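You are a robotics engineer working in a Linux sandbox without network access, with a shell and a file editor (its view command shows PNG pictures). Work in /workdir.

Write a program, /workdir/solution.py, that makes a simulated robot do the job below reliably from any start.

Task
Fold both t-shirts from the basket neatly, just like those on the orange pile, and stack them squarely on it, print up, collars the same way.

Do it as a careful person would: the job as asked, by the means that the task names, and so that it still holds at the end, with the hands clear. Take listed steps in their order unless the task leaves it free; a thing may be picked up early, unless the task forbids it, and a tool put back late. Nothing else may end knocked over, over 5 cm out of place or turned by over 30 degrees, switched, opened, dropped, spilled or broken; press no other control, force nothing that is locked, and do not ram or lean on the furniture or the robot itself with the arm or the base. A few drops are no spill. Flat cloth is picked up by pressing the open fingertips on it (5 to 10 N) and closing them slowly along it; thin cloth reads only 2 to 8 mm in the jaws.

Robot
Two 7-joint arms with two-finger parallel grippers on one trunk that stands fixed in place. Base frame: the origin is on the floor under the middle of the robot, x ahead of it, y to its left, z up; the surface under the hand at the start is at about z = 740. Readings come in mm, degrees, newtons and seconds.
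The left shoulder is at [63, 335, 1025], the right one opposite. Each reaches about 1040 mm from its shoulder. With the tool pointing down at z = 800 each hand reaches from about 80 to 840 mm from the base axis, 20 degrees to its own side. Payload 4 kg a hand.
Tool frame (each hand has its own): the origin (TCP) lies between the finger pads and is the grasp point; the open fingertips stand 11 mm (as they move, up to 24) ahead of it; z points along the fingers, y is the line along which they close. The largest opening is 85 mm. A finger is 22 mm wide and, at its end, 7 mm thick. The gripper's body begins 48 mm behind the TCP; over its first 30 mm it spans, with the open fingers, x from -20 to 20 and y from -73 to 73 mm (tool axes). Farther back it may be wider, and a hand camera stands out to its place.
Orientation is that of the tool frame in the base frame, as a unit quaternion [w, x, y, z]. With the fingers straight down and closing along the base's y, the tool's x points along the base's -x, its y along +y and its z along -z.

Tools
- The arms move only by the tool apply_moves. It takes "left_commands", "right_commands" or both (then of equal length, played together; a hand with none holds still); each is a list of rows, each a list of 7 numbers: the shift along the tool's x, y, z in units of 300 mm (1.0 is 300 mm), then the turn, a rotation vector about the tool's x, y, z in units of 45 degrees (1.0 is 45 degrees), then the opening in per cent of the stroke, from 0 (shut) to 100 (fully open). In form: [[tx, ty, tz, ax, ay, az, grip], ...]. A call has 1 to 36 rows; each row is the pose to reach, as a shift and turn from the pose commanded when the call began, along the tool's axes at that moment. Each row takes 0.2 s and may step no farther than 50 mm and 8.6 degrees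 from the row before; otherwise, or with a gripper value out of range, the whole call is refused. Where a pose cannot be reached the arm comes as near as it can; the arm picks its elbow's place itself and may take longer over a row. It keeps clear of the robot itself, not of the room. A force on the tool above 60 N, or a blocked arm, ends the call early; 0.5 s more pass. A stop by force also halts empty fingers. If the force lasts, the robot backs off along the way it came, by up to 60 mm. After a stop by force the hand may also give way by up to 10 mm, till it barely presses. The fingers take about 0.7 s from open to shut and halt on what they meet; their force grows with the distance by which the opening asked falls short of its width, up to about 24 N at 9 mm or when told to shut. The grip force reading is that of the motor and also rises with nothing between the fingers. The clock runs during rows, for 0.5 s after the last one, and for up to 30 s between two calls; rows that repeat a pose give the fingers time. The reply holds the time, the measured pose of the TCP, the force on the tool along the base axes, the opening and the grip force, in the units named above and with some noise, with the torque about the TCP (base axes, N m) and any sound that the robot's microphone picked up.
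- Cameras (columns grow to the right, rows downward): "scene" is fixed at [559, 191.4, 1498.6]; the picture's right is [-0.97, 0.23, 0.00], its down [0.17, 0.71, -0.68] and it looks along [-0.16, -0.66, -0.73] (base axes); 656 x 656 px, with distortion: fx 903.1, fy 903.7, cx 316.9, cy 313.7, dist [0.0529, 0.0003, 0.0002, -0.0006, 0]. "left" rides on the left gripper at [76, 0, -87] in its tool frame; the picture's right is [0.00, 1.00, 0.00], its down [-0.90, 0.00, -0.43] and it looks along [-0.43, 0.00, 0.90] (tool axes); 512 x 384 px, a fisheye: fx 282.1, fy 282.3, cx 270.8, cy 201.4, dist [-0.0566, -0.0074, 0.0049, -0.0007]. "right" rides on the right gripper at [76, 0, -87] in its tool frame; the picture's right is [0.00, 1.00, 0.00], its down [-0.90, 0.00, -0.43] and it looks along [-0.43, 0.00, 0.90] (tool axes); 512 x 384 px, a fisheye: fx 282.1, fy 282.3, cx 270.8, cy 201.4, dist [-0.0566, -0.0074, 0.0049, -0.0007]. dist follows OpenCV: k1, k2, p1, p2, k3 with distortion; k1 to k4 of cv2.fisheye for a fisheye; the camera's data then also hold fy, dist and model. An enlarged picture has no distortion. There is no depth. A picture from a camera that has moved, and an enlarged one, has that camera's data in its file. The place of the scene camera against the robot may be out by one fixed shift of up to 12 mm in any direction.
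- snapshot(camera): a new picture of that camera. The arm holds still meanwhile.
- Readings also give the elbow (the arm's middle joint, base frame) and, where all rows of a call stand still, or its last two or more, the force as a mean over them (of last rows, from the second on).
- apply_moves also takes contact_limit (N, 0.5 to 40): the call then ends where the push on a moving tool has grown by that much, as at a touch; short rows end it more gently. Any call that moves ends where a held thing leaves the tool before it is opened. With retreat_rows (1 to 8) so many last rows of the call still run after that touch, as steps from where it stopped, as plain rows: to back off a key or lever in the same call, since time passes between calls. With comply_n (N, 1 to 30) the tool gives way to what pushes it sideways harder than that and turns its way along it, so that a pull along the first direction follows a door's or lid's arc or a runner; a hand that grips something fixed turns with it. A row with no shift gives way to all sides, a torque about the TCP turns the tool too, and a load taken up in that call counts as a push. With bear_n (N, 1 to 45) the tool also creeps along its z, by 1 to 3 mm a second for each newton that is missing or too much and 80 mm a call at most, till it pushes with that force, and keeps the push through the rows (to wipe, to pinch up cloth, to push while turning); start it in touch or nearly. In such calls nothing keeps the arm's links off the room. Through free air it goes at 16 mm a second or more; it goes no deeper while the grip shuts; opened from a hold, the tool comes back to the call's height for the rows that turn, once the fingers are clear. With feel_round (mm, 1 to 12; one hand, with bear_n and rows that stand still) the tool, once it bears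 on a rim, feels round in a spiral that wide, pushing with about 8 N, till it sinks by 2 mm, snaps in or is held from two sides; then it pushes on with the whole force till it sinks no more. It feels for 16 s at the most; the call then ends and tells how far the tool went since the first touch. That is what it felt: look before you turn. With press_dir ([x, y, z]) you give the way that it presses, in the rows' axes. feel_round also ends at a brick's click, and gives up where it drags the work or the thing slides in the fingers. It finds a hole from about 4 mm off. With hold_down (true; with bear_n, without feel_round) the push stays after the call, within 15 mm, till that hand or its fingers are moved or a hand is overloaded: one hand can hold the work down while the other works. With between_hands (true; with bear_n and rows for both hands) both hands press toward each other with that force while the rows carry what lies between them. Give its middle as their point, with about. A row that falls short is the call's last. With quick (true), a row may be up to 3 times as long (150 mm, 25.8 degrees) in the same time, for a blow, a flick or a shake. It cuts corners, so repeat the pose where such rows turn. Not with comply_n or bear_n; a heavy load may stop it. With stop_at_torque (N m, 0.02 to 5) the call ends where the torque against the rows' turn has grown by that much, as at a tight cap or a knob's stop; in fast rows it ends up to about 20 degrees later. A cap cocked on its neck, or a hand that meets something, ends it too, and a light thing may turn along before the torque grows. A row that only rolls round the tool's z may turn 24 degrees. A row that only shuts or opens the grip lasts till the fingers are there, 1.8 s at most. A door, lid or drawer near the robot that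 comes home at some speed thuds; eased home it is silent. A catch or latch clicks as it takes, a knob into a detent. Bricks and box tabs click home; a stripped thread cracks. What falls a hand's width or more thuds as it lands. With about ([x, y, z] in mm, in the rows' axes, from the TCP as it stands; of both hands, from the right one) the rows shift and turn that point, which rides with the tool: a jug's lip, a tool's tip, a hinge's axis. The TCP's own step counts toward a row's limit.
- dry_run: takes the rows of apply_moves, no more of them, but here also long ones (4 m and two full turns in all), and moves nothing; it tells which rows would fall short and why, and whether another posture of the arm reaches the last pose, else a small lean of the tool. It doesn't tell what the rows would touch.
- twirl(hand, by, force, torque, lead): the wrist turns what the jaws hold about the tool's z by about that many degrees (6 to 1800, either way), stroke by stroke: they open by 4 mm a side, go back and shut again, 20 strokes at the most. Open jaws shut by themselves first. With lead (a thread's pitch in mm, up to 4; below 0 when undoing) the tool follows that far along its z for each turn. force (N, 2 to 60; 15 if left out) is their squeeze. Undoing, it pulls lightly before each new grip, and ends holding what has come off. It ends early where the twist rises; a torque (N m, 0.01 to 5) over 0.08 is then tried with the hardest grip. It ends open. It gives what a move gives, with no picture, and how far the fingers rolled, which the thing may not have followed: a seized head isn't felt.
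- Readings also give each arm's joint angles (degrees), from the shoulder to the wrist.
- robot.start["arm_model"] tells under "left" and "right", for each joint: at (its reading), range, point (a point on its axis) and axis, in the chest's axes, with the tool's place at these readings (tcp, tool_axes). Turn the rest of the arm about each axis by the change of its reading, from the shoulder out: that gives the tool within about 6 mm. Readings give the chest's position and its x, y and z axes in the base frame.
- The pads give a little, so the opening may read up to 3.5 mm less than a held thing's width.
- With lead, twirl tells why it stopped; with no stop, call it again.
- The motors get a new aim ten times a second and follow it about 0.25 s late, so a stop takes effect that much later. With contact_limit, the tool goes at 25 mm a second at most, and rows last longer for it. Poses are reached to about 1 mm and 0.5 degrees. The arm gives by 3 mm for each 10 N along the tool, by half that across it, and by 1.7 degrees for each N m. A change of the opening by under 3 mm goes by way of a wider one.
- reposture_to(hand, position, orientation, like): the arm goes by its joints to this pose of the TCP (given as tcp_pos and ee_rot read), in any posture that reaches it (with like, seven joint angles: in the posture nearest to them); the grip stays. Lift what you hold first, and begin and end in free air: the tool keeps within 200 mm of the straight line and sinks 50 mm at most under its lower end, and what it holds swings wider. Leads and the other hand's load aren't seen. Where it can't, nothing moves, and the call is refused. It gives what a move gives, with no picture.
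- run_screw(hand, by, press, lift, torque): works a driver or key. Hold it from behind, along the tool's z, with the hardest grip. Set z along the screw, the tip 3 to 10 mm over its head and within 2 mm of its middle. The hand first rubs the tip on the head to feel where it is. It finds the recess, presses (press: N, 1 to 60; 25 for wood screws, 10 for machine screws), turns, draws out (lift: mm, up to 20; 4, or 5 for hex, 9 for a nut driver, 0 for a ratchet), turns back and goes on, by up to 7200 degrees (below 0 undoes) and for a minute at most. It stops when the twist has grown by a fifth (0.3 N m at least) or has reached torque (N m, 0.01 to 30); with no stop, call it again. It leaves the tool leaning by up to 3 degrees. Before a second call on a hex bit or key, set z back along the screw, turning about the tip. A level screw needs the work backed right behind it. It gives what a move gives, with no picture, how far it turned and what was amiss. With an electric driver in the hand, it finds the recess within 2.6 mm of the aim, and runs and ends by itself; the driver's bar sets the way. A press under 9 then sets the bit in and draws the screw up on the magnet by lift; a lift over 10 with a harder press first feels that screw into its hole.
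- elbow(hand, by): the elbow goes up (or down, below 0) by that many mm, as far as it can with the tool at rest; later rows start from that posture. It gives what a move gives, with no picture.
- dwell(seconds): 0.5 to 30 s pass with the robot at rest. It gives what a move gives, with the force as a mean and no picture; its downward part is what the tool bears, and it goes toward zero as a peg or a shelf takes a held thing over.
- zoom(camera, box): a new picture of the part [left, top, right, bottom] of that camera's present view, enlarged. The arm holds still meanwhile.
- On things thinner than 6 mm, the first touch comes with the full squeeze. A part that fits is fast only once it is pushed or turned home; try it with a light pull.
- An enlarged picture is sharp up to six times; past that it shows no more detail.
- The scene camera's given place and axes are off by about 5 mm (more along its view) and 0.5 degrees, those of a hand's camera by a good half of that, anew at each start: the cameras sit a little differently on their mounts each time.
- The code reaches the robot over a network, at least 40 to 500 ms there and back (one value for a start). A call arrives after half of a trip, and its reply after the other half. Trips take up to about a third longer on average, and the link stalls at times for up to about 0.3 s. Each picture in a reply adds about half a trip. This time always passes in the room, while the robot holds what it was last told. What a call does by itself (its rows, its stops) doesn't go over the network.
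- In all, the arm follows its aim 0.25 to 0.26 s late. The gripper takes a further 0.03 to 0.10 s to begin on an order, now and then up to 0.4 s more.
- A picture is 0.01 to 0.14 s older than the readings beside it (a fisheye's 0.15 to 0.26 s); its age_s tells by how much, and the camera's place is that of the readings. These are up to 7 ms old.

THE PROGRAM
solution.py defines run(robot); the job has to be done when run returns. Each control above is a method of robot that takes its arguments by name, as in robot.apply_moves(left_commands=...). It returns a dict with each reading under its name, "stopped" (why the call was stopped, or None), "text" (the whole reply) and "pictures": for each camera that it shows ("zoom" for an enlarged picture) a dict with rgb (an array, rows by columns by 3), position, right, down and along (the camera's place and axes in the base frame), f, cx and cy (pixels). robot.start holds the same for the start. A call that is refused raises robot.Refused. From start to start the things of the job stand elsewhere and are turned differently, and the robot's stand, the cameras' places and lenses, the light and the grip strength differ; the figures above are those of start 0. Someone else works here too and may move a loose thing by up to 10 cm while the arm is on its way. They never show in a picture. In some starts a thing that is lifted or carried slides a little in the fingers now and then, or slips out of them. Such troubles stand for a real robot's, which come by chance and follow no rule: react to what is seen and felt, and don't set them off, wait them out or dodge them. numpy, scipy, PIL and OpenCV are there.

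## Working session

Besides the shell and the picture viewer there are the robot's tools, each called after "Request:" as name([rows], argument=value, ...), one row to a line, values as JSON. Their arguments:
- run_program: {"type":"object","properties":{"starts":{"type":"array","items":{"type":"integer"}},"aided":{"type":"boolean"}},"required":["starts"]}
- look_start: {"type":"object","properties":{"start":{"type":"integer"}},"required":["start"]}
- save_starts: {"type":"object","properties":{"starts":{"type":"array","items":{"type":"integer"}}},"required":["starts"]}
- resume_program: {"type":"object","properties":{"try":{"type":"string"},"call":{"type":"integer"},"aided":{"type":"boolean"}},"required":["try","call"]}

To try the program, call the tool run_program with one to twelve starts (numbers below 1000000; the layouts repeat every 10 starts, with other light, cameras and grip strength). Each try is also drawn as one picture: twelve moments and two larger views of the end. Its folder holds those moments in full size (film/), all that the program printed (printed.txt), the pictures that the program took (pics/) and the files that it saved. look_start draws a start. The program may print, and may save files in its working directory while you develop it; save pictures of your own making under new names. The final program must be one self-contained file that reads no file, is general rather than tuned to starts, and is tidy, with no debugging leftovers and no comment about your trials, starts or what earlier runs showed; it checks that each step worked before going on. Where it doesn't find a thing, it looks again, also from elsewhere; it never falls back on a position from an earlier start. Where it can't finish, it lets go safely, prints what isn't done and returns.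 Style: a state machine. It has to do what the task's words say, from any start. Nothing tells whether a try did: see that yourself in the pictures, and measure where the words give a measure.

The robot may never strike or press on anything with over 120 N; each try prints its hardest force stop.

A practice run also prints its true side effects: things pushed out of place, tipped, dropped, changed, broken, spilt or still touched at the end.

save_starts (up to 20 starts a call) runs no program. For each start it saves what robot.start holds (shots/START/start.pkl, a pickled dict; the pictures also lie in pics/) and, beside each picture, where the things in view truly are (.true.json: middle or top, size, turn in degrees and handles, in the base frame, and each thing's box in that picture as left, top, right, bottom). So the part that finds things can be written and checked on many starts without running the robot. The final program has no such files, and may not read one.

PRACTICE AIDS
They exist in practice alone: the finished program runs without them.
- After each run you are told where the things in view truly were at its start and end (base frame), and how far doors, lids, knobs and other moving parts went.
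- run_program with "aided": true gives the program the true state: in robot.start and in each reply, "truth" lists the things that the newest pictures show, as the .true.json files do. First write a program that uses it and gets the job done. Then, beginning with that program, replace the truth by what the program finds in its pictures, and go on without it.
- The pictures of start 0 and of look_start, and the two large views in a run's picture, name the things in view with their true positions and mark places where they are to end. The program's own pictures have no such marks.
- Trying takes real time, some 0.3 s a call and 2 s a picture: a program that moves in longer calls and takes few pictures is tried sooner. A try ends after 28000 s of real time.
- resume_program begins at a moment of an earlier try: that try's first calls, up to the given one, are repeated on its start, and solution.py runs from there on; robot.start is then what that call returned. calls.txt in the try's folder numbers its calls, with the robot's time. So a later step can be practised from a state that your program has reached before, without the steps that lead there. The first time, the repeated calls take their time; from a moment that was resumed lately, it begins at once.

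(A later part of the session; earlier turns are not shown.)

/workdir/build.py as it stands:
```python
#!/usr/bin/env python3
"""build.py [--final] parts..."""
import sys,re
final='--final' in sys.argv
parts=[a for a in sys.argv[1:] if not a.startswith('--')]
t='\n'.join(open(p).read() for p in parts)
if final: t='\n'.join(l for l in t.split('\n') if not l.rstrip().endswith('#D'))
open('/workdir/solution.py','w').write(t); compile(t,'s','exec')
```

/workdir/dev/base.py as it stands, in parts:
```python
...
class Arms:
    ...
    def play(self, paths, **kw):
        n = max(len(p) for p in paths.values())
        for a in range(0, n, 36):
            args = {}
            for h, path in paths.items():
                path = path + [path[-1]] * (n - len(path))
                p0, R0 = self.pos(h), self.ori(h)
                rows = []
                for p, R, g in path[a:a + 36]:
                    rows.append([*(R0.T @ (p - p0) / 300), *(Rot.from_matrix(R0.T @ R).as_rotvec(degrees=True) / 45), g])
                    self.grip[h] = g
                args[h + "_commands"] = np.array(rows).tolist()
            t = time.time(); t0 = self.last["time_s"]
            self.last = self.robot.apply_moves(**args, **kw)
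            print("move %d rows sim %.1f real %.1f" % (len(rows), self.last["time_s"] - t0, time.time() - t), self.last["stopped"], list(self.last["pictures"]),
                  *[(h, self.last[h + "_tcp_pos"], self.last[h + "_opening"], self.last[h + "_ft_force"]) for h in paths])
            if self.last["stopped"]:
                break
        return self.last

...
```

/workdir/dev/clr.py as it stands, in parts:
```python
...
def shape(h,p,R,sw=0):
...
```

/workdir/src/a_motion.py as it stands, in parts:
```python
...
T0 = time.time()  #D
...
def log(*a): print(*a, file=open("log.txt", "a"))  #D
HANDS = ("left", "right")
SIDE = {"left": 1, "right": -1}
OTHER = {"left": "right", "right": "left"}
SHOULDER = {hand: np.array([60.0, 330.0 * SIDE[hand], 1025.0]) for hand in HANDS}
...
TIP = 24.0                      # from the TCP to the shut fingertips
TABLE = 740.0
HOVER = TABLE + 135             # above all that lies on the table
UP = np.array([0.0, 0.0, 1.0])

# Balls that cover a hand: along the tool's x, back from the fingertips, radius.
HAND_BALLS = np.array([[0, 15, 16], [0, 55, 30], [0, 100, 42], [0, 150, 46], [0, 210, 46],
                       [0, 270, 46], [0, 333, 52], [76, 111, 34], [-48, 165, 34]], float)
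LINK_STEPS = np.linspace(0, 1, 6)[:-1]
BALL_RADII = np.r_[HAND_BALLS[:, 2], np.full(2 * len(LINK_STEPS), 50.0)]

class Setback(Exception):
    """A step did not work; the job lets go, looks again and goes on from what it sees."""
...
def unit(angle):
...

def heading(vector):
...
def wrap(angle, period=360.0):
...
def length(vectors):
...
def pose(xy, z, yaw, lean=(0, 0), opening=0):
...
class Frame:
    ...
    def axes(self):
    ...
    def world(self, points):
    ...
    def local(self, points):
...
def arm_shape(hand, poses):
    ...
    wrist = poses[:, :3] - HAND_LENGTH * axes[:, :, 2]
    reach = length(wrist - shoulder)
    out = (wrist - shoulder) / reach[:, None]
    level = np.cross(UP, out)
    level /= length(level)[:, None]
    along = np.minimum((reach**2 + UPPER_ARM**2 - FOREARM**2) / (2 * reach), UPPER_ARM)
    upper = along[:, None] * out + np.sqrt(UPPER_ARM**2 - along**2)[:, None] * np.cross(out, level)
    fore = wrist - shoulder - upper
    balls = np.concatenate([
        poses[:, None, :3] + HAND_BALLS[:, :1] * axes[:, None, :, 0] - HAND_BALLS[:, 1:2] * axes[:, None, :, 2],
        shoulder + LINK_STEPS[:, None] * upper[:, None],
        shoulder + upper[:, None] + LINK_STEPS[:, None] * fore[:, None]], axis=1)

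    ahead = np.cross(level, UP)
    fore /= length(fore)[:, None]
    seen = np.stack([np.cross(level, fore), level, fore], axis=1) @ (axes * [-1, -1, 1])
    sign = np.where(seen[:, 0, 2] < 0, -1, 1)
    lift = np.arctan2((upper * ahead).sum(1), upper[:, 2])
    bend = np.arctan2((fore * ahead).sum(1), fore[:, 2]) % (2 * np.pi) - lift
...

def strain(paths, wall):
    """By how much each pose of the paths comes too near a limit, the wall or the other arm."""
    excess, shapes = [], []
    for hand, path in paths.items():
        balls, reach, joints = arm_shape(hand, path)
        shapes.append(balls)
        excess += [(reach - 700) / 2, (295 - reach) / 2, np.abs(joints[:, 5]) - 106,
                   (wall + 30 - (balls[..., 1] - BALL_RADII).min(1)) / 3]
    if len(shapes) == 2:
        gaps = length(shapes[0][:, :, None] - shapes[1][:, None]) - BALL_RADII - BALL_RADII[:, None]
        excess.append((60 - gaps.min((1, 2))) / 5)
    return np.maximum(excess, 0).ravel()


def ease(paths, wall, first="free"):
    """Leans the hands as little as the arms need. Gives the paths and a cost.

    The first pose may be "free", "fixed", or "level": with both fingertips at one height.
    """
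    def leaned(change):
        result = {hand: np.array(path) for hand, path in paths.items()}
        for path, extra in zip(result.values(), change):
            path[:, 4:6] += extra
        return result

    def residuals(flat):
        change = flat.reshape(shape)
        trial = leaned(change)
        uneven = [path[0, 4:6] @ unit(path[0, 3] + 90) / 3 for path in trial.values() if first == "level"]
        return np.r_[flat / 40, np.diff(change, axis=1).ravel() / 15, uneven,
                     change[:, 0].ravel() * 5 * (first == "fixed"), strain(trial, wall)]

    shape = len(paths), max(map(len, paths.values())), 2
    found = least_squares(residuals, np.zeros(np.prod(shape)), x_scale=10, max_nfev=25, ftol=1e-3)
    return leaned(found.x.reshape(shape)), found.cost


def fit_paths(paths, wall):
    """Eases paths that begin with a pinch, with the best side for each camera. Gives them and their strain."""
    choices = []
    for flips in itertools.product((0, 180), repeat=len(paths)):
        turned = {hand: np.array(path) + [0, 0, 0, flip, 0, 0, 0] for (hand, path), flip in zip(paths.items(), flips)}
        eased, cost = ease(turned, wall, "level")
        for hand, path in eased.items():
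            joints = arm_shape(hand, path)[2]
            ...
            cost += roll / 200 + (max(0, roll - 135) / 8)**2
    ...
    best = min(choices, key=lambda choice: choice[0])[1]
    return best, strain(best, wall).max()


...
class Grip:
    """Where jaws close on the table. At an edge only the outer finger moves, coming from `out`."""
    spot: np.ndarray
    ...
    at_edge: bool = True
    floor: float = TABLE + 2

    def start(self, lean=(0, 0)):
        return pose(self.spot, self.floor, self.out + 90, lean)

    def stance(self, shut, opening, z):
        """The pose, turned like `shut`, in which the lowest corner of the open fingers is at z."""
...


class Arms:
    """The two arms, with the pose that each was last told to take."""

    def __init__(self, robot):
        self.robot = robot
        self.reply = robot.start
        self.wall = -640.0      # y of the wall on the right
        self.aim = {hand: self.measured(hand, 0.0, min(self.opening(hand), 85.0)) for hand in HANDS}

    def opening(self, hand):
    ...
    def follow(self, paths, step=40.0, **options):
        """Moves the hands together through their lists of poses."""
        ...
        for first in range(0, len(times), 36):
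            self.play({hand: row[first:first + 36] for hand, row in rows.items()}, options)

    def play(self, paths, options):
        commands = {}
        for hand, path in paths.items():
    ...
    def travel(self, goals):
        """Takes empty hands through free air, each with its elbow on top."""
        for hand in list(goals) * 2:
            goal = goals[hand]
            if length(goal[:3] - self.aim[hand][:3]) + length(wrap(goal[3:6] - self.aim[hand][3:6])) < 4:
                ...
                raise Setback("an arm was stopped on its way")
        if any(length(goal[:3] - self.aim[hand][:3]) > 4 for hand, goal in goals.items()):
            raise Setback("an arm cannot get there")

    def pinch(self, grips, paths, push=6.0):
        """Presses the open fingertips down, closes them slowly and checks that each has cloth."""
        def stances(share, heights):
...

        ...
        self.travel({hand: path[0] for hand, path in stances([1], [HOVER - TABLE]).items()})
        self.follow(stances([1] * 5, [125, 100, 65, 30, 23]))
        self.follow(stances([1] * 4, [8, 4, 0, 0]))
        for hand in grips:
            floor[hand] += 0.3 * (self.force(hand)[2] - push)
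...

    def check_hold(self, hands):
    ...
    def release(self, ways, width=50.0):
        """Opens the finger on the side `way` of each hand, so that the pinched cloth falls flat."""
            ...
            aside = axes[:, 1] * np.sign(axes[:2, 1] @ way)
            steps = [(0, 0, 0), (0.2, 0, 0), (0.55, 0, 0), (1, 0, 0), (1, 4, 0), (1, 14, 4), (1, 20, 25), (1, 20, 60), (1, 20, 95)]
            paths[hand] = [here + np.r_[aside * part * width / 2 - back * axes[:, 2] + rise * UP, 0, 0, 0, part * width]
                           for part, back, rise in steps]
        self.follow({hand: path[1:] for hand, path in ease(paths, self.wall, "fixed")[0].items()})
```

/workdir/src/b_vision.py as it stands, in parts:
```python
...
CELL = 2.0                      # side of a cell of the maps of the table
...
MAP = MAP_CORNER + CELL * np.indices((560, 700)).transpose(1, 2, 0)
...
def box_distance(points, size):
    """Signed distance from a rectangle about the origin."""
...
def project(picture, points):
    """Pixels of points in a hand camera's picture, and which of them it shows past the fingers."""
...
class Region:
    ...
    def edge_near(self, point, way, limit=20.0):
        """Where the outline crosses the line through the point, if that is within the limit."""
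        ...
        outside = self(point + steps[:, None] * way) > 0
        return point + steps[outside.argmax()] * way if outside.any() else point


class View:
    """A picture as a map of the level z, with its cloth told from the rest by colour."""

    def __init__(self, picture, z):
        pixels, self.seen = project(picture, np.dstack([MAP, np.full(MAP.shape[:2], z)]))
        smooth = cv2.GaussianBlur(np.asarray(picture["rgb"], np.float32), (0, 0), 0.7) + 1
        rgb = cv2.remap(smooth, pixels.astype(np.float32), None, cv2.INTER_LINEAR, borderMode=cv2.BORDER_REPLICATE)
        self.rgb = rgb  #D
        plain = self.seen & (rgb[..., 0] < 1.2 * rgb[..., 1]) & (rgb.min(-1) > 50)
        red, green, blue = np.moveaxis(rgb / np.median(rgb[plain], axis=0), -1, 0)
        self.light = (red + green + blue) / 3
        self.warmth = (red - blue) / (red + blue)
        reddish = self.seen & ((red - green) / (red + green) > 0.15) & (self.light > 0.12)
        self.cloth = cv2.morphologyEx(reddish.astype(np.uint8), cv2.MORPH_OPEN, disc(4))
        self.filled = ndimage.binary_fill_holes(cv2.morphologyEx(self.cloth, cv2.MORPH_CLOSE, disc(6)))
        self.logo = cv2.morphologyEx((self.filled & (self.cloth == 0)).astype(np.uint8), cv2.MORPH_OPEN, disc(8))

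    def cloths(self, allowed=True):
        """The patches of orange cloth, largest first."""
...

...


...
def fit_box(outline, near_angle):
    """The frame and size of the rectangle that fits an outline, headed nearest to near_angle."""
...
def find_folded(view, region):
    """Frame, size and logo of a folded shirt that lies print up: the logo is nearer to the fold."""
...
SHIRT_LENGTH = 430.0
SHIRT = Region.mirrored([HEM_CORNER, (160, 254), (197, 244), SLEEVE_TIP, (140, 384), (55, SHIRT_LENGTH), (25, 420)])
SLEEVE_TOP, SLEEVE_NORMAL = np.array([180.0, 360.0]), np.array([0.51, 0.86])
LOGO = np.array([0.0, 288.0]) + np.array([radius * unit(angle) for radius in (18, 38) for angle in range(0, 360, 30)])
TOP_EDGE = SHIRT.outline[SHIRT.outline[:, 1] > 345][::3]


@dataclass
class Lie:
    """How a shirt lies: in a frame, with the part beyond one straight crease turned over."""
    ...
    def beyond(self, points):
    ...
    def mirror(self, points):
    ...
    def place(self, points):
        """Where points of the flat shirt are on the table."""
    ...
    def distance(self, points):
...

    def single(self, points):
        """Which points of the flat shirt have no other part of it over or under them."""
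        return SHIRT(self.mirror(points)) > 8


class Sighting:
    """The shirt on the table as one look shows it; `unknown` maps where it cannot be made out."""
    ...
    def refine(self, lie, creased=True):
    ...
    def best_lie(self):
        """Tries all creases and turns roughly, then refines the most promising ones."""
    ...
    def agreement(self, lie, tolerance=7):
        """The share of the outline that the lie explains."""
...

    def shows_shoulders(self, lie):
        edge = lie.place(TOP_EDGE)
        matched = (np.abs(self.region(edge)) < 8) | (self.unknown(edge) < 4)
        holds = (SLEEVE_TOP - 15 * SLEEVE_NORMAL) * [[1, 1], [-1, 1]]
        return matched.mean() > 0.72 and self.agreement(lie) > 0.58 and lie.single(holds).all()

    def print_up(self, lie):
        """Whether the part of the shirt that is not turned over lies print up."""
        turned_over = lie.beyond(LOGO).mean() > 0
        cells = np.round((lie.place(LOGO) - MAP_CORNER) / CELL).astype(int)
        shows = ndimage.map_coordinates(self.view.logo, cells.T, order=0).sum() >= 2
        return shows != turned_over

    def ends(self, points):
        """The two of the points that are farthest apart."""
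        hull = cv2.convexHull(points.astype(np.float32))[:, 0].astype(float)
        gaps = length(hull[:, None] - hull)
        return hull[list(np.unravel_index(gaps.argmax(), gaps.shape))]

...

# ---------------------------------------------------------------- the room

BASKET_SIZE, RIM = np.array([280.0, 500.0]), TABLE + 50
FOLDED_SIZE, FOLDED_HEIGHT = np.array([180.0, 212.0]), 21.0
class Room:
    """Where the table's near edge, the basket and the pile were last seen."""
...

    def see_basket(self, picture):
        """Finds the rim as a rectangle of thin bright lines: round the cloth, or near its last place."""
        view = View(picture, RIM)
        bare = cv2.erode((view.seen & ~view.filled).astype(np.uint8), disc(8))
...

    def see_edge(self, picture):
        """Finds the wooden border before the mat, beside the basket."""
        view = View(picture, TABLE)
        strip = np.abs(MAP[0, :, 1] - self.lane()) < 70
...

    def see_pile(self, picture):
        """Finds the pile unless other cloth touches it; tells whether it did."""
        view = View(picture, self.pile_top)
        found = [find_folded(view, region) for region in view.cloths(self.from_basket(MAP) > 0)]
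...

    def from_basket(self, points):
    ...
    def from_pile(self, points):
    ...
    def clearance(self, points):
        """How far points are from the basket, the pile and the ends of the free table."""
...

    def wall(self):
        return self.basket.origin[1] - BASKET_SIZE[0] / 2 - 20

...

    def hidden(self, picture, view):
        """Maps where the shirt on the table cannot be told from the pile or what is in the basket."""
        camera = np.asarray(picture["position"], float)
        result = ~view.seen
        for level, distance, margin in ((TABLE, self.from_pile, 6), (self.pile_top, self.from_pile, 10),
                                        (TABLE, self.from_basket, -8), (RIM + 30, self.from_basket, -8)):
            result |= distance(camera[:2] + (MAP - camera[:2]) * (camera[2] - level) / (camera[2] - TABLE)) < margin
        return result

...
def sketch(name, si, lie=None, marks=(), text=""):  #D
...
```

View /workdir/view/a.png

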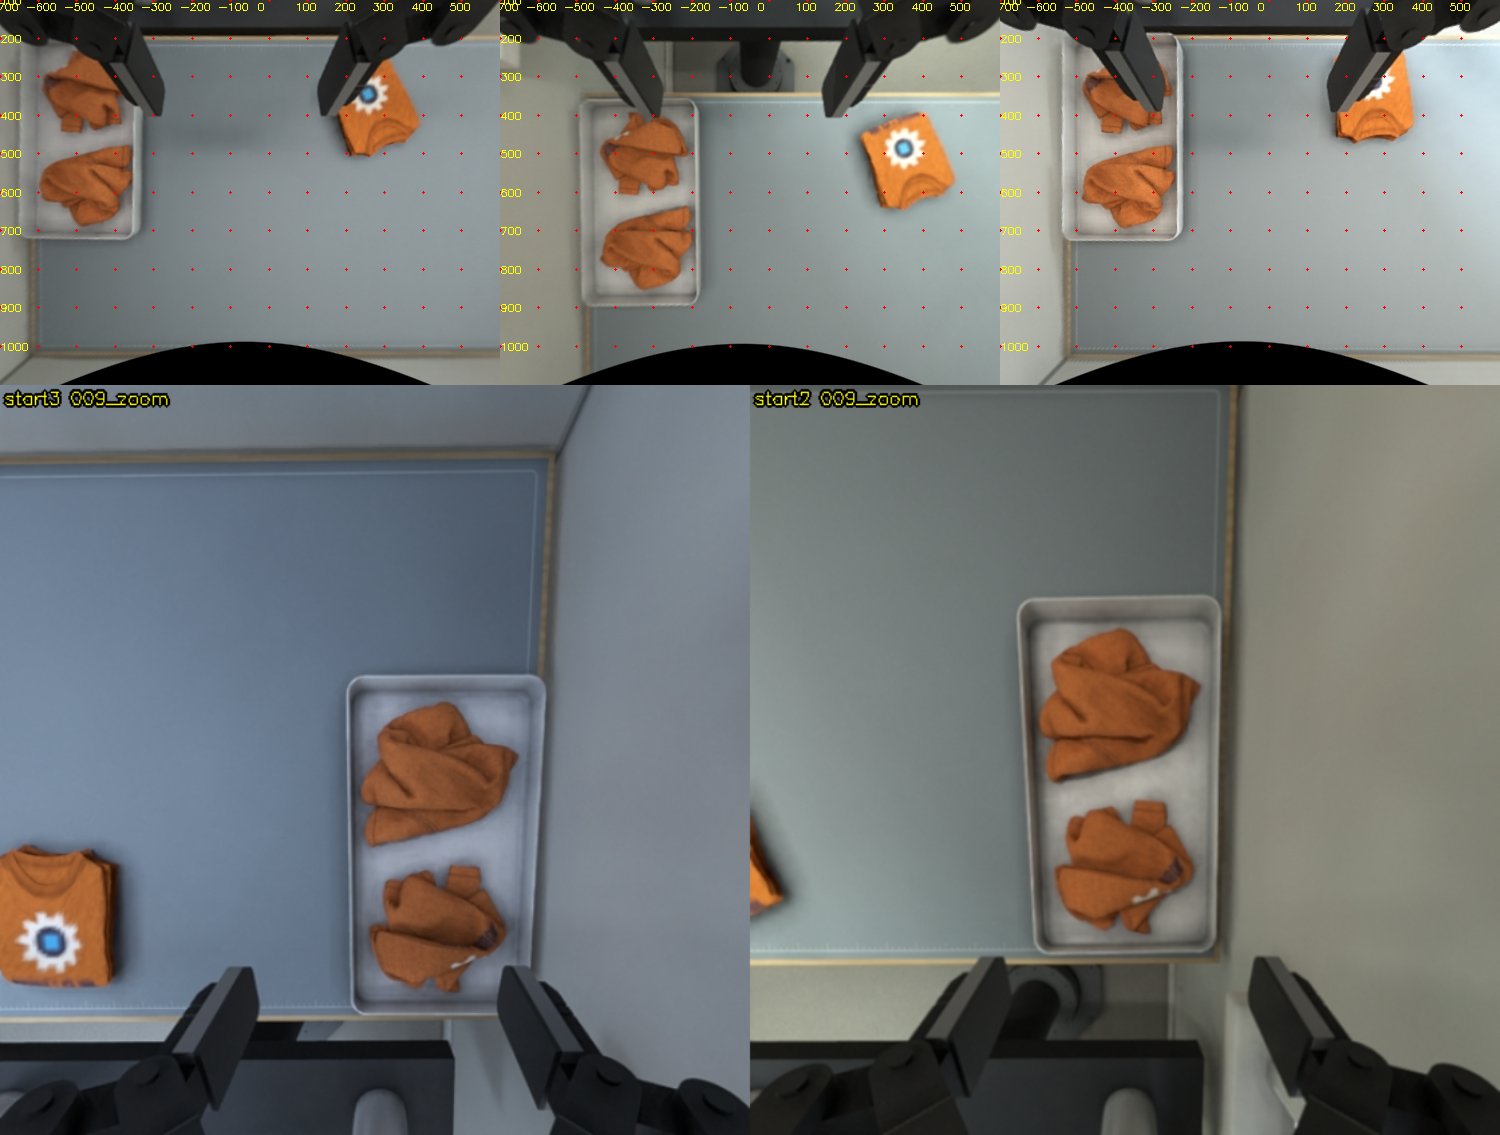

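```bash
cd /workdir && cp -r src src_ctx2 && python3 - <<'E'
import re
p='src/a_motion.py'; t=open(p).read()
def rep(a,b,n=1):
    global t
    assert t.count(a)>=1,a
    t=t.replace(a,b)
rep('''# Balls that cover a hand: along the tool's x, back from the fingertips, radius.
HAND_BALLS = np.array([[0, 15, 16], [0, 55, 30], [0, 100, 42], [0, 150, 46], [0, 210, 46],
                       [0, 270, 46], [0, 333, 52], [76, 111, 34], [-48, 165, 34]], float)
LINK_STEPS = np.linspace(0, 1, 6)[:-1]
BALL_RADII = np.r_[HAND_BALLS[:, 2], np.full(2 * len(LINK_STEPS), 50.0)]''','''# Balls that cover a shut hand: their places in the tool's axes, from the fingertips, and radii.
HAND_BALLS = np.array([[0, 1, -12, 12], [0, -1, -12, 12], [0, 13, -58, 20], [0, -13, -58, 20],
                       [0, 0, -100, 42], [0, 0, -150, 46], [0, 0, -210, 46], [0, 0, -270, 46],
                       [0, 0, -333, 52], [76, 0, -111, 34], [-48, 0, -165, 34]], float)
LINK_STEPS = np.linspace(0, 1, 6)[:-1]
BALL_RADII = np.r_[HAND_BALLS[:, 3], np.full(2 * len(LINK_STEPS), 50.0)]''')
rep('''    balls = np.concatenate([
        poses[:, None, :3] + HAND_BALLS[:, :1] * axes[:, None, :, 0] - HAND_BALLS[:, 1:2] * axes[:, None, :, 2],
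''','''    opened = HAND_BALLS[:, :3] + np.sign(HAND_BALLS[:, :3]) * [0, 0.5, 0] * poses[:, 6, None, None]
    balls = np.concatenate([
        poses[:, None, :3] + opened @ axes.transpose(0, 2, 1),
''')
rep('''def strain(paths, wall):
    """By how much each pose of the paths comes too near a limit, the wall or the other arm."""''','''def strain(paths, room):
    """By how much each pose of the paths comes too near a limit, the room or the other arm."""''')
rep('''                   (wall + 30 - (balls[..., 1] - BALL_RADII).min(1)) / 3]''','''                   (10 - (room.gap(balls) - BALL_RADII).min(1)) / 4,
                   (TABLE + 15 - (balls[:, 4:, 2] - BALL_RADII[4:]).min(1)) / 4]''')
rep('def ease(paths, wall,','def ease(paths, room,'); rep('strain(trial, wall)','strain(trial, room)')
rep('def fit_paths(paths, wall)','def fit_paths(paths, room)'); rep('ease(turned, wall,','ease(turned, room,'); rep('strain(best, wall)','strain(best, room)')
rep('''@dataclass
class Frame:''','''def arc(first, last, height, count=6):
    """Poses on a half ellipse from one pose to another, as a flap's edge goes round its fold."""
    turn = np.linspace(0, np.pi, count + 1)[1:, None]
    path = first + (last - first) * turn / np.pi
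    path[:, :2] = first[:2] + (last[:2] - first[:2]) * (1 - np.cos(turn)) / 2
    path[:, 2] += height * np.sin(turn[:, 0])
    return list(path)


@dataclass
class Frame:''')
rep('''    def start(self, lean=(0, 0)):
        return pose(self.spot, self.floor, self.out + 90, lean)
''','''    lean: tuple = (0, 0)

    def shut(self, rise=0.0):
        return pose(self.spot, self.floor + rise, self.out + 90, self.lean)
''')
rep('''    floor: float = TABLE + 2

    lean''','''    floor: float = TABLE + 2
    lean''')
rep('''    def __init__(self, robot):
        self.robot = robot
        self.reply = robot.start
        self.wall = -640.0      # y of the wall on the right
''','''    def __init__(self, robot, room):
        self.robot, self.room = robot, room
        self.reply = robot.start
''')
rep('''            self.play({hand: row[first:first + 36] for hand, row in rows.items()}, options)
''','''            self.play({hand: row[first:first + 36] for hand, row in rows.items()}, options)
            if self.reply["stopped"]:
                break
''')
rep('''        if any(length(goal[:3] - self.aim[hand][:3]) > 4 for hand, goal in goals.items()):
            raise Setback("an arm cannot get there")
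''','''        refused = {hand: [goal] for hand, goal in goals.items() if length(goal[:3] - self.aim[hand][:3]) > 4}
        if refused:
            self.follow(refused)
''')
rep('''        for hand in list(goals) * 2:
''','''        for hand in 2 * sorted(goals, key=lambda hand: length(goals[hand][:3] - SHOULDER[hand])):
''')
rep('''        self.follow(stances([1] * 5, [125, 100, 65, 30, 23]))
        self.follow(stances([1] * 4, [8, 4, 0, 0]))
''','''        self.follow(stances([1] * 3, [120, 90, 66]))
        above = stances([1], [8])
        self.follow(above, contact_limit=15)
        if any(self.aim[hand][2] > above[hand][0][2] + 12 for hand in grips):
            raise Setback("something is in the way of the fingers")
        self.follow(stances([1] * 3, [4, 0, 0]), step=8)
''')
rep('''            steps = [(0, 0, 0), (0.2, 0, 0), (0.55, 0, 0), (1, 0, 0), (1, 4, 0), (1, 14, 4), (1, 20, 25), (1, 20, 60), (1, 20, 95)]
            paths[hand] = [here + np.r_[aside * part * width / 2 - back * axes[:, 2] + rise * UP, 0, 0, 0, part * width]
                           for part, back, rise in steps]
        self.follow({hand: path[1:] for hand, path in ease(paths, self.wall, "fixed")[0].items()})''','''            steps = [(0, 0, 0), (0.2, 0, 0), (0.55, 0, 0), (1, 0, 0), (1, 4, 0), (1, 14, 4), (1, 20, 25), (1, 20, 60), (1, 20, 99)]
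            paths[hand] = [here + np.r_[aside * part * width / 2 - back * axes[:, 2] + rise * UP, 0, 0, 0, part * width]
                           for part, back, rise in steps]
            paths[hand][-1][6] = OPEN
        self.follow({hand: path[1:] for hand, path in ease(paths, self.room, "fixed")[0].items()})''')
rep('''TABLE = 740.0
''','''OPEN = 85.0
TABLE = 740.0
''')
rep('min(self.opening(hand), 85.0)','min(self.opening(hand), OPEN)')
open(p,'w').write(t)

p='src/b_vision.py'; t=open(p).read()
a=t.index('class View:'); b=t.index('        self.light = ')
t=t[:a]+'''class View:
    """Pictures as one map of the level z, with their cloth told from the rest by colour."""

    def __init__(self, pictures, z):
        points = np.dstack([MAP, np.full(MAP.shape[:2], z)])
        colour, self.camera = np.ones(points.shape), np.full(points.shape, 1e5)
        for picture in pictures:
            pixels, seen = project(picture, points)
            smooth = cv2.GaussianBlur(np.asarray(picture["rgb"], np.float32), (0, 0), 0.6) + 1
            rgb = cv2.remap(smooth, pixels.astype(np.float32), None, cv2.INTER_LINEAR, borderMode=cv2.BORDER_REPLICATE)
            plain = seen & (rgb[..., 0] < 1.2 * rgb[..., 1]) & (rgb.min(-1) > 40)
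            nearer = seen & (length(points - picture["position"]) < length(points - self.camera))
            if plain.any():
                colour[nearer], self.camera[nearer] = rgb[nearer] / np.median(rgb[plain], axis=0), picture["position"]
        self.rgb = colour * 140  #D
        self.seen = self.camera[..., 2] < 1e5
        red, green, blue = np.moveaxis(colour, -1, 0)
'''+t[b:]
a=t.index('    def shows_shoulders'); b=t.index('# ---------------------------------------------------------------- the room')
t=t[:a]+'''    def shows_shoulders(self, lie):
        edge = lie.place(TOP_EDGE)
        matched = (np.abs(self.region(edge)) < 9) | (self.unknown(edge) < 4)
        sides = np.sign(lie.beyond(np.vstack([SHOULDER_HOLDS, NECK])))
        log("  shoulders", matched.mean().round(2), self.agreement(lie).round(2), sides, SHIRT(lie.mirror(SHOULDER_HOLDS)))  #D
        return matched.mean() > 0.68 and self.agreement(lie) > 0.5 and abs(sides.sum()) == 3

    def shows_print(self):
        return (self.view.logo & self.region.mask).sum() * CELL**2 > 250

    def ends(self):
        """The two points of the outline that are farthest apart."""
        hull = cv2.convexHull(self.outline.astype(np.float32))[:, 0].astype(float)
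        gaps = length(hull[:, None] - hull)
        return hull[list(np.unravel_index(gaps.argmax(), gaps.shape))]


'''+t[b:]
rep('''
    def single(self, points):
        """Which points of the flat shirt have no other part of it over or under them."""
        return SHIRT(self.mirror(points)) > 8
''','')
rep('''        return point + steps[outside.argmax()] * way if outside.any() else point
''','''        return point + steps[outside.argmax()] * way if outside.any() else point

    def pointing(self, tip):
        """The heading in which the patch sticks out at a point of its outline."""
        return heading(tip - self.points[length(self.points - tip) < 55].mean(0))

    def tips(self, extra_cost):
        """Points of the outline, well apart from each other, the most pointed first."""
        points, found = self.outline[::2], []
        cover = np.array([np.sum(length(self.points[::3] - point) < 50) for point in points]) * 3 * CELL**2 / (np.pi * 50**2)
        for point in points[np.argsort(cover + extra_cost(points))]:
            if all(length(point - other) > 50 for other in found):
                found.append(point)
        return found
''')
rep('''LOGO = np.array([0.0, 288.0]) + np.array([radius * unit(angle) for radius in (18, 38) for angle in range(0, 360, 30)])
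''','''SHOULDER_HOLDS, NECK = (SLEEVE_TOP - 15 * SLEEVE_NORMAL) * [[1, 1], [-1, 1]], np.array([0.0, 415.0])
''')
rep('def see_basket(self, picture):','def see_basket(self, pictures):'); rep('View(picture, RIM)','View(pictures, RIM)')
rep('def see_edge(self, picture):','def see_edge(self, pictures):'); rep('View(picture, TABLE)','View(pictures, TABLE)')
rep('def see_pile(self, picture):','def see_pile(self, pictures):'); rep('View(picture, self.pile_top)','View(pictures, self.pile_top)')
rep('''    def hidden(self, picture, view):
        """Maps where the shirt on the table cannot be told from the pile or what is in the basket."""
        camera = np.asarray(picture["position"], float)
        result = ~view.seen
''','''    def hidden(self, view):
        """Maps where the shirt on the table cannot be told from the pile or what is in the basket."""
        foot, height = view.camera[..., :2], view.camera[..., 2:]
        result = ~view.seen
''')
rep('distance(camera[:2] + (MAP - camera[:2]) * (camera[2] - level) / (camera[2] - TABLE))','distance(foot + (MAP - foot) * (height - level) / (height - TABLE))')
rep('''    def wall(self):''','''    def gap(self, points):
        """How far points in space are from the basket's sides, the pile and a margin before the wall."""
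        xy, z = points[..., :2], points[..., 2]
        gaps = [xy[..., 1] - self.wall() - 20]
        for beside, above in ((np.abs(self.from_basket(xy) + 4) - 4, z - RIM), (self.from_pile(xy), z - self.pile_top)):
            gaps.append(box_distance(np.maximum(np.stack([beside, above], -1) + 500, 0), (1000, 1000)))
        return np.minimum.reduce(gaps)

    def wall(self):''')
open(p,'w').write(t)
E
cat > src/c_job.py <<'E'
# ---------------------------------------------------------------- the job

SHIRTS = 2
MOST_STEPS = 140
CREASE = 84.0                   # from the shirt's middle to each long fold
LONG_ENOUGH = 440.0             # a shirt drawn out this long has two opposite corners for its ends


def nearest_yaw(yaw, wanted):
    return yaw + wrap(wanted - yaw, 180)


def swing_round(grips, frame, hang, z):
    """Poses that lift two grips to z and bring them side by side to `hang`, across and along in a frame."""
    span = grips["left"].spot - grips["right"].spot
    middle = grips["right"].spot + span / 2
    first, last = (wrap(angle - 90) + 90 for angle in (heading(span), heading(frame.way(hang[0], 0))))
    paths = {hand: [] for hand in grips}
    for height, share in ((0.2, 0.0), (0.6, 0.25), (1.0, 0.6), (1.0, 1.0)):
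        centre = middle + share * (frame.world([0, hang[1]]) - middle)
        half = unit(first + share * (last - first)) * ((1 - share) * length(span) / 2 + share * abs(hang[0]))
        for hand, grip in grips.items():
            yaw = grip.shut()[3]
            turn = nearest_yaw(yaw + last - first, hang[2]) - yaw
            paths[hand].append(pose(centre + SIDE[hand] * half, TABLE + height * (z - TABLE), yaw + share * turn))
    return paths


class Job:
    """A state machine: each state is a method that returns the next one."""

    def __init__(self, robot):
        self.robot = robot
        self.room = Room()
        self.arms = Arms(robot, self.room)
        self.stacked = 0
        self.done = None        # the last step that was carried through
        self.held = []          # where the hands last had the shirt, or missed it
        self.spreads = 0
        self.sighting = self.lie = self.strip = None

    def run(self):
        state = self.survey
        for self.step in range(MOST_STEPS):  #D
            log(f"== {self.step} {state.__name__} t={self.arms.reply['time_s']:.0f} real={time.time() - T0:.0f}")  #D
            if dev_stop(self, state): return  #D
            try: state = state()  #D
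            except (Setback, self.robot.Refused) as trouble: log("SETBACK", trouble); TRACE.append(f"!{trouble}"); state = self.recover  #D
            if state is None: return  #D
        for _ in range(MOST_STEPS):
            try:
                state = state()
            except (Setback, self.robot.Refused):
                state = self.recover
            if state is None:
                return
        self.recover()

    # ------------------------------------------------------------ helpers

    def look_down(self, hand, xy, z=1090.0, lean=15.0):
        """Takes a picture with the hand's camera over a point."""
        goal = pose(np.array(xy) - [45, 0], z, 0, (lean, 0), OPEN)
        self.arms.travel({hand: ease({hand: [goal]}, self.room)[0][hand][0]})
        return self.picture(hand)

    def picture(self, hand):
        return dev_truth(self.robot.snapshot(camera=hand))["pictures"][hand]  #D
        return self.robot.snapshot(camera=hand)["pictures"][hand]

    def park(self, *hands):
        places = {"left": 430.0, "right": max(-380.0, self.room.wall() + 200)}
        self.arms.travel({hand: pose((430, places[hand]), 1050, 0, (10, 0), OPEN) for hand in hands})

    def take(self, plans):
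        """Pinches by the first plan that the arms can follow; gives its paths and its frame."""
        for grips, paths, frame in plans:
            paths, worst = fit_paths({hand: [grip.stance(grip.shut(), grip.width, grip.floor), *paths[hand]]
                                      for hand, grip in grips.items()}, self.room)
            log("  plan", round(worst, 1), frame, {h: (g.spot, round(g.out), paths[h][0, 3:6]) for h, g in grips.items()})  #D
            if worst < 2 and all(length(path[0, 4:6]) < 48 for path in paths.values()):
                if self.sighting: sketch(f"s{self.step - 1:02d}.png", self.sighting, self.lie, [g.spot for g in grips.values()], f"{self.step} {TRACE[-1]}")  #D
                self.held = [grip.spot for grip in grips.values()]
                self.park(*(hand for hand in HANDS if hand not in grips))
                self.arms.pinch(grips, paths)
                return {hand: path[1:] for hand, path in paths.items()}, frame
        return None, None

    def carry(self, paths, part=slice(None), **options):
        self.arms.follow({hand: path[part] for hand, path in paths.items()}, **options)
        self.arms.check_hold(paths)

    def let_go(self, step, ways, width=50.0):
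        self.held = [self.arms.aim[hand][:2] for hand in ways]
        self.arms.release(ways, width)
        self.done = step
        return self.inspect

    def tip_grip(self, region, tip, floor=TABLE + 2):
        """A grip on a tip of the cloth, turned as far as it takes to keep the fingers clear."""
        way = region.pointing(tip)

        def cost(turn):
            knuckles = tip - 14 * unit(way) + np.outer([-50, 50], unit(way + turn))
            return abs(turn) / 6 - min(self.room.gap(np.c_[knuckles, [TABLE + 40] * 2]).min(), 40)

        out = way + min(range(-90, 91, 10), key=cost)
        return Grip(tip - 15 * unit(way) - 19 * unit(out), out, 42, floor=floor)

    def drag_plan(self, hand, grip, centre, top):
        """Hangs the shirt from one grip and lays it down the lane, toward the robot."""
        needs = [(0, -15, 25, 6), (0, 30, 70, 20), (110, 150, 20, 25), (-110, 150, 20, 25),
                 (130, 330, 20, 25), (-130, 330, 20, 25), (0, 500, 80, 20)]
        handles = [("right", (0, 0)), ("left", (0, 470)), (hand, (0, 0)), (hand, (0, 490))]
        frame = self.room.places(needs, handles, (10, 20, 30))[0][1]
        first = grip.shut(90)
        yaw = nearest_yaw(first[3], frame.angle + 90)
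        over = (grip.spot + centre) / 2
        path = [first, pose(over, TABLE + 300, first[3]), pose(centre, top, first[3]),
                pose(frame.world([0, 440]), top - 15, yaw), pose(frame.world([0, 510]), TABLE + 490, yaw),
                pose(frame.world([0, 270]), TABLE + 255, yaw), pose(frame.world([0, 50]), TABLE + 50, yaw),
                pose(frame.origin, TABLE + 18, yaw, frame.way(0, 15))]
        return {hand: grip}, {hand: path}, frame

    # ------------------------------------------------------------ states that look

    def survey(self):
        """Finds the basket, the pile and the table's edge."""
        arms, room = self.arms, self.room
        arms.follow({"left": [np.r_[420, 250, 1080, arms.aim["left"][3:6], OPEN]],
                     "right": [np.r_[max(arms.aim["right"][0], 380), -300, 1080, arms.aim["right"][3:6], OPEN]]})
        for shift in np.array([(0, 0), (-100, -80), (80, 100)]):
            arms.travel({"left": pose(shift + (460, 270), 1180, 0, (18, 0), OPEN),
                         "right": pose(shift + (500, -120), 1190, 0, (20, 0), OPEN)})
            lane = [self.picture("right")]
            room.see_basket(lane)
            if room.basket is not None and room.see_pile([self.picture("left")]):
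                room.see_edge(lane)
                return self.inspect
        print("The basket or the pile was not found.")
        return None

    def inspect(self):
        """Looks over the table and picks the step that suits the shirt as it lies."""
        room = self.room
        if self.arms.aim["right"][1] > room.lane() + 40:
            self.park("right")
        room.see_pile([self.look_down("left", room.pile.origin + [20, 0])])
        pictures = [self.look_down("right", (room.edge + x, room.lane()), lean=lean) for x, lean in ((150, 14), (430, 22))]
        room.see_basket(pictures)
        view = View(pictures, TABLE + 6)
        unknown = room.hidden(view)
        cloths = [region for region in view.cloths(~unknown) if room.clearance(region.points).max() > 20]
        done, self.done = self.done, None
        if not cloths:
            self.sighting = None  #D
            return self.fetch
        sighting = self.sighting = Sighting(view, cloths[0], unknown)
        sketch(f"s{self.step:02d}.png", sighting, None, [], f"{self.step}")  #D

        if done == self.fold_in_half and find_folded(view, sighting.region):
            return self.stack
        if done == self.fold_side and self.lie.offset < 2 * CREASE:
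            frame, size = fit_box(sighting.outline, self.lie.frame.angle)
            straight = np.mean(np.abs(box_distance(frame.local(sighting.outline), size)) < 10)
            log("  strip", frame, size, straight)  #D
            if straight > 0.8 and abs(size[0] - 2 * CREASE) < 22 and abs(size[1] - SHIRT_LENGTH) < 30:
                self.strip = Frame(frame.world([0, -size[1] / 2]), frame.angle)
                return self.fold_in_half
        elif done == self.fold_side:
            lie = self.lie = sighting.refine(Lie(self.lie.frame, 180, CREASE))
            log("  one side", lie, sighting.agreement(lie, 9))  #D
            if sighting.agreement(lie, 9) > 0.7 and abs(lie.crease - 180) < 5 and abs(lie.beyond(np.array([-CREASE, 215]))) < 14:
                return self.fold_side

        lie = self.lie = sighting.best_lie()
        holds, neck = lie.place(SHOULDER_HOLDS), lie.place(NECK)
        upright = Frame(neck, heading(neck - holds.mean(0)))
        flat = sighting.refine(Lie(Frame(upright.world(-NECK), upright.angle)), creased=False)
        log("  lie", lie, "flat", flat.frame, sighting.agreement(flat, 9).round(2), "area", round(sighting.region.area / SHIRT.area, 2), "print", sighting.shows_print(), "long", length(np.diff(sighting.ends(), axis=0)))  #D
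        if sighting.agreement(flat, 9) > max(0.9 - 0.05 * self.spreads, 0.7) and not sighting.shows_print():
            if abs(wrap(flat.frame.angle - 180)) < 45:
                self.lie = flat
                return self.fold_side
        if sighting.agreement(flat, 9) > 0.6:
            self.lie = flat
        if sighting.shows_shoulders(self.lie):
            return self.spread
        if done in (self.fetch, self.draw_out) and length(np.subtract(*sighting.ends())) > LONG_ENOUGH:
            return self.stretch
        return self.draw_out

    # ------------------------------------------------------------ states that unfold

    def fetch(self):
        """Takes a shirt out of the basket by a part that sticks out."""
        room = self.room
        pictures = [self.look_down("right", room.basket.world([-70, along])) for along in (110, -110)]
        room.see_basket(pictures)
        cloths = View(pictures, TABLE + 12).cloths(room.from_basket(MAP) < 0)
        if not cloths:
            print("No shirt is left in the basket or on the table.")
            return None

        def remoteness(points):
            return length(points - room.basket.origin) / 600 + sum(length(points - spot) < 60 for spot in self.held)

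        cloth = min(cloths, key=lambda region: remoteness(region.centre))
        paths, frame = self.take(self.drag_plan("right", self.tip_grip(cloth, tip, TABLE + 5), cloth.centre, TABLE + 580)
                                 for tip in cloth.tips(remoteness))
        if paths is None:
            raise Setback("no part of the shirt can be reached")
        self.carry(paths, step=46)
        self.spreads = 0
        return self.let_go(self.fetch, {"right": frame.way(0, -1)})

    def draw_out(self):
        """Hangs the shirt from the tip farthest from the last hold; its lowest point is then a corner."""
        region = self.sighting.region

        def dullness(points):
            apart = np.min([length(points - spot) for spot in self.held or [region.centre]], axis=0)
            return (self.sighting.unknown(points) < 8) + (self.room.clearance(points) < 10) - apart / 800

        paths, frame = self.take(self.drag_plan(hand, self.tip_grip(region, tip), region.centre, TABLE + 540)
                                 for tip in region.tips(dullness)
                                 for hand in sorted(HANDS, key=lambda hand: length(tip - SHOULDER[hand][:2])))
        if paths is None:
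            raise Setback("no part of the shirt can be reached")
        self.carry(paths, step=46)
        return self.let_go(self.draw_out, {hand: frame.way(0, -1) for hand in paths})

    def stretch(self):
        """Holds the shirt taut by two opposite corners and lays it down with only that one crease."""
        needs = [(side * across, along, clear, slack) for side in (1, -1) for across, along, clear, slack in
                 ((260, 0, 25, 8), (215, 30, 40, 15), (100, 15, 25, 15), (180, -200, 15, 20), (115, -300, 15, 20))]
        handles = [("left", (235, 0)), ("right", (-235, 0)), ("left", (200, -200)), ("right", (50, -270))]
        frame = self.room.places(needs, handles, (120, 125, 130))[0][1]
        ends = sorted(self.sighting.ends(), key=lambda end: -frame.local(end)[0])
        grips = {hand: self.tip_grip(self.sighting.region, end) for hand, end in zip(HANDS, ends)}
        half = length(grips["left"].spot - grips["right"].spot) / 2 - 5
        paths = swing_round(grips, frame, (half, -200, frame.angle), TABLE + 380)
        for hand, path in paths.items():
            path += [pose(frame.world([SIDE[hand] * half, along]), TABLE + z, path[-1][3])
                     for along, z in ((-320, 320), (-50, 50), (0, 18))]
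            for step in path[1:]:
                step[4:6] = frame.way(-SIDE[hand] * 10, 0)
        paths, _ = self.take([(grips, paths, frame)])
        if paths is None:
            return self.draw_out
        self.carry(paths, slice(4), step=46)

        apart = {hand: np.r_[frame.way(SIDE[hand], 0), np.zeros(5)] for hand in HANDS}
        self.carry({hand: [path[3] + (250 - half) * apart[hand]] for hand, path in paths.items()}, step=3, contact_limit=3)
        gained = length(self.arms.aim["left"][:2] - self.arms.aim["right"][:2]) / 2 - 4 - half
        log("  stretched", half, gained)  #D
        self.carry(ease({hand: path[4:] + gained * apart[hand] for hand, path in paths.items()}, self.room)[0])
        return self.let_go(self.stretch, {hand: apart[hand][:2] for hand in HANDS}, 40)

    def spread_plans(self):
        """Plans to lay the shirt print down, or else to turn it so that the hands can change sides."""
        lie, region, grips = self.lie, self.sighting.region, []
        for hold, normal in zip(SHOULDER_HOLDS, SLEEVE_NORMAL * [[1, 1], [-1, 1]]):
            out = heading(lie.place(hold + normal) - lie.place(hold))
            grips.append(Grip(region.edge_near(lie.place(hold) + 15 * unit(out), unit(out), 30) - 30 * unit(out), out, 36))
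        chest = Frame(lie.place(NECK), heading(unit(grips[0].out) + unit(grips[1].out)))
        grips.sort(key=lambda grip: chest.local(grip.spot)[0], reverse=not self.sighting.shows_print())

        needs = [(side * across, along, clear, slack) for side in (1, -1) for across, along, clear, slack in
                 ((160, 0, 20, 8), (204, 50, 20, 10), (160, 150, 15, 8), (197, 244, 8, 12), (240, 324, 12, 22),
                  (205, 385, 22, 10), (55, SHIRT_LENGTH, 25, 8))]
        for pair, angles in ((grips, range(150, 201, 5)), (grips[::-1], (105, 115, 245, 255))):
            handles = [(hand, (SIDE[hand] * across, along)) for hand in HANDS
                       for across, along in ((-130, 36) if pair is grips else (172, 36), (172, 350))]
            places = self.room.places(needs, handles, angles)
            log("  places", [(round(c, 1), f) for c, f in places[:3]])  #D
            frame = min(places, key=lambda place: place[0] + ((place[1].angle - 180) / 25)**2)[1]
            held = dict(zip(HANDS, pair))
            paths = swing_round(held, frame, (168, 20, frame.angle + 90), TABLE + 430)
            for hand, path in paths.items():
                side, yaw = SIDE[hand], path[-1][3]
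                path += [pose(frame.world([side * 170, along]), TABLE + z, yaw - side * toe, frame.way(-side * 15, -back))
                         for along, z, toe, back in ((-35, 385, 0, 30), (15, 320, 0, 25), (300, 55, 20, 25), (345, 17, 28, 28))]
            yield held, paths, frame

    def spread(self):
        """Hangs the shirt from both shoulders and lays it flat, hem first."""
        paths, frame = self.take(self.spread_plans())
        if paths is None:
            return self.draw_out
        self.carry(paths, slice(5))
        self.picture("scene")  #D
        self.carry(paths, slice(5, None))
        self.spreads += 1
        return self.let_go(self.spread, {hand: frame.way(0, 1) for hand in HANDS}, 40)

    # ------------------------------------------------------------ states that fold

    def fold_side(self):
        """Folds one side over the back, one hand on its sleeve and one on its hem corner."""
        frame, region = self.lie.frame, self.sighting.region
        near = "left" if self.lie.offset < 2 * CREASE else "right"
        far, side = OTHER[near], SIDE[near]
        normal, outward, down = frame.way(*SLEEVE_NORMAL * [side, 1]), frame.way(side, 0), frame.way(0, -1)
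        sleeve = region.edge_near(frame.world([side * 187, 357]), normal, 14) - 30 * normal
        corner = region.edge_near(frame.world([side * 160, 36]), outward) - 30 * outward
        corner = region.edge_near(corner + 36 * down, down) - 36 * down
        grips = {near: Grip(sleeve, heading(normal), 36), far: Grip(corner, heading(frame.way(side, 0.25)), 38)}
        paths = {}
        for hand, slack, turn, lean, height in ((near, 20, 118, (18, -30), 65), (far, 16, 28, (25, 0), 28)):
            first = grips[hand].shut(12)
            across, along = frame.local(first[:2])
            goal = frame.world([side * (2 * CREASE + slack) - across, along])
            paths[hand] = arc(first, pose(goal, TABLE + 20, first[3] - side * turn, frame.way(side * lean[0], lean[1])), height)
        paths, _ = self.take([(grips, paths, frame)])
        if paths is None:
            return self.spread if near == "right" else self.draw_out
        self.carry(paths)
        return self.let_go(self.fold_side, {near: frame.way(*SLEEVE_NORMAL * [-side, 1]), far: -outward}, 40)

    def fold_in_half(self):
        """Draws the strip within easy reach and lays its collar end on its hem, which turns the print up."""
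        strip = self.strip

        def plan(drag):
            frame, grips, paths = Frame(strip.world([0, drag]), strip.angle), {}, {}
            for hand, side in SIDE.items():
                inward, yaw = strip.way(-side * 15, 0), strip.angle + 90
                grips[hand] = Grip(strip.world([side * 62, 390]), strip.angle, 44, lean=inward)
                drawn = pose(frame.world([side * 63, 388]), TABLE + 30, yaw, inward)
                last = pose(frame.world([side * 63, 36]), TABLE + 24, yaw, inward + strip.way(0, 30))
                paths[hand] = [pose(strip.world([side * 63, 396]), TABLE + 25, yaw, inward), drawn, *arc(drawn, last, 110, 8)]
            return grips, paths, frame

        farthest = np.clip(strip.origin[0] - max(690, self.room.edge + 360), 15, 220)
        paths, _ = self.take(plan(drag) for drag in np.linspace(farthest, 15, 4))
        if paths is None:
            return self.draw_out
        self.carry(paths)
        return self.let_go(self.fold_in_half, {hand: strip.way(0, -1) for hand in HANDS})

    def stack(self):
        """Hangs the folded shirt from its open end and lays it on the pile, fold first."""
        room = self.room
        self.park("right")
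        view = View([self.look_down("left", self.sighting.region.centre + [20, 0], 1060)], TABLE + 14)
        found = [find_folded(view, region) for region in view.cloths(~room.hidden(view))]
        log("  bundle", found)  #D
        if not found or found[0] is None:
            raise Setback("the folded shirt is not where it was")
        bundle, size, _ = found[0]
        hang, top = size[1] - 48, room.pile_top
        source, target = (Frame(frame.world([0, -size[1] / 2]), frame.angle) for frame in (bundle, room.pile))
        grips, paths = {}, {}
        for hand, side in SIDE.items():
            grips[hand] = Grip(source.world([-side * 58, hang]), source.angle, 56, lean=source.way(side * 15, 0))
            steps = [(source, hang - 20, TABLE + 80, 0), (source, hang - 90, TABLE + 160, 0), (source, 20, top + hang + 50, 0),
                     (target, 15, top + hang + 50, 0), (target, 15, top + hang + 10, 0), (target, 32, top + hang - 15, 0),
                     (target, 0.62 * hang, top + 0.62 * hang, 10), (target, hang - 15, top + 50, 20), (target, hang, top + 20, 30)]
            paths[hand] = [pose(frame.world([-side * 60, along]), z, frame.angle + 90, frame.way(side * 15, -back))
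                           for frame, along, z, back in steps]
        paths, _ = self.take([(grips, paths, target)])
        if paths is None:
            raise Setback("the folded shirt cannot be taken to the pile")
        self.carry(paths, slice(3))
        self.carry(paths, slice(3, 5))
        for hand in HANDS: self.picture(hand)  #D
        self.carry(paths, slice(5, None), step=30)
        self.let_go(self.stack, {hand: target.way(0, 1) for hand in HANDS}, 60)
        return self.check_pile

    def check_pile(self):
        room = self.room
        room.pile_top += FOLDED_HEIGHT
        self.park("right")
        room.see_pile([self.look_down("left", room.pile.origin + [20, 0])])
        self.robot.zoom(camera="left", box=[150, 30, 390, 270])  #D
        self.stacked += 1
        return self.inspect if self.stacked < SHIRTS else None

    def recover(self):
        """Lays down what the hands still hold, over the free lane, and lifts them clear."""
        arms, room = self.arms, self.room
        holding = [hand for hand in HANDS if arms.holds(hand)]
        for hand in set(HANDS) - set(holding):
            here = arms.aim[hand]
            arms.follow({hand: [np.r_[here[:2], max(here[2], HOVER), here[3:6], opening] for opening in (max(here[6], 20), OPEN)]})
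        if holding:
            if min(arms.aim[hand][2] for hand in holding) > TABLE + 100:
                self.park(*set(HANDS) - set(holding))
                shift = np.array([room.edge + 280, room.lane()]) - np.mean([arms.aim[hand][:2] for hand in holding], axis=0)
                arms.follow(ease({hand: [pose(arms.aim[hand][:2] + shift, z, arms.aim[hand][3]) for z in (arms.aim[hand][2], TABLE + 60)]
                                  for hand in holding}, room)[0])
            arms.release({hand: unit(arms.aim[hand][3] + 90) for hand in holding}, 30)
        return self.survey if room.edge is None else self.inspect


def run(robot):
    job = Job(robot)
    job.run()
    print(" ".join(TRACE), f"t={job.arms.reply['time_s']:.0f} real={time.time() - T0:.0f}")  #D
    if job.stacked < SHIRTS:
        print(f"Not done: {SHIRTS - job.stacked} of {SHIRTS} shirts are not folded and stacked.")
TRACE = []  #D
def dev_truth(r):  #D
    for t in r.get("truth", []):  #D
        if "shirt" in t["name"]: print(r.get("time_s"), t, file=open("truth.txt", "a"))  #D
    return r  #D
def dev_stop(job, state):  #D
    if state != job.inspect: TRACE.append(state.__name__)  #D
    return state != job.inspect and state != job.recover and (time.time() - T0 > LIMIT or __import__("os").path.exists("/workdir/STOP"))  #D
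LIMIT = 1500  #D
E
cat > mk.sh <<'E'
#!/bin/sh
cd /workdir && python3 build.py "$@" src/a_motion.py src/b_vision.py src/c_job.py
E
chmod +x mk.sh; ./mk.sh; cat runs/016_start0/printed.txt | head -20; nproc
```

```text
Tue Dec 22 14:50:58 2026
  3.8: 7 rows 3.8s/4   | r [ 401.8 -300.7 1079.2 -180.     0.1   -0.1] err [-0.4 -0.7 -0.8] o 85.1 F [0.1 0.3 0. ] | l [ 419.9  250.2 1080.4 -179.9    0.    -0.1] err [-0.1  0.2  0.4] o 85.6 F [-0.1 -0.1  0.2]
  13.4: travel 9.6s/9 left [ 460.  270. 1180.    0.   18.    0.   85.] [ 11.  -1.  -0.  82.   4.  82. -11.] [4.5, -0.8, -6.5, 81.3, 3.3, 81.9, -10.8] 
  23.0: travel 9.6s/9 right [ 480. -330. 1180.    0.   18.    0.   85.] [ 0.  1.  0. 80. -0. 81. -0.] [21.6, 0.2, 21.9, 80.3, 0.0, 81.3, 0.3] 
  26.3: travel 3.3s/2 right [ 520.  -70. 1200.    0.   20.    0.   85.] [ 37.  18.   0.  56.  12.  90. -35.] [37.4, 18.3, 0.9, 55.2, 11.6, 90.4, -34.7] 
Tue Dec 22 14:51:34 2026
2
```

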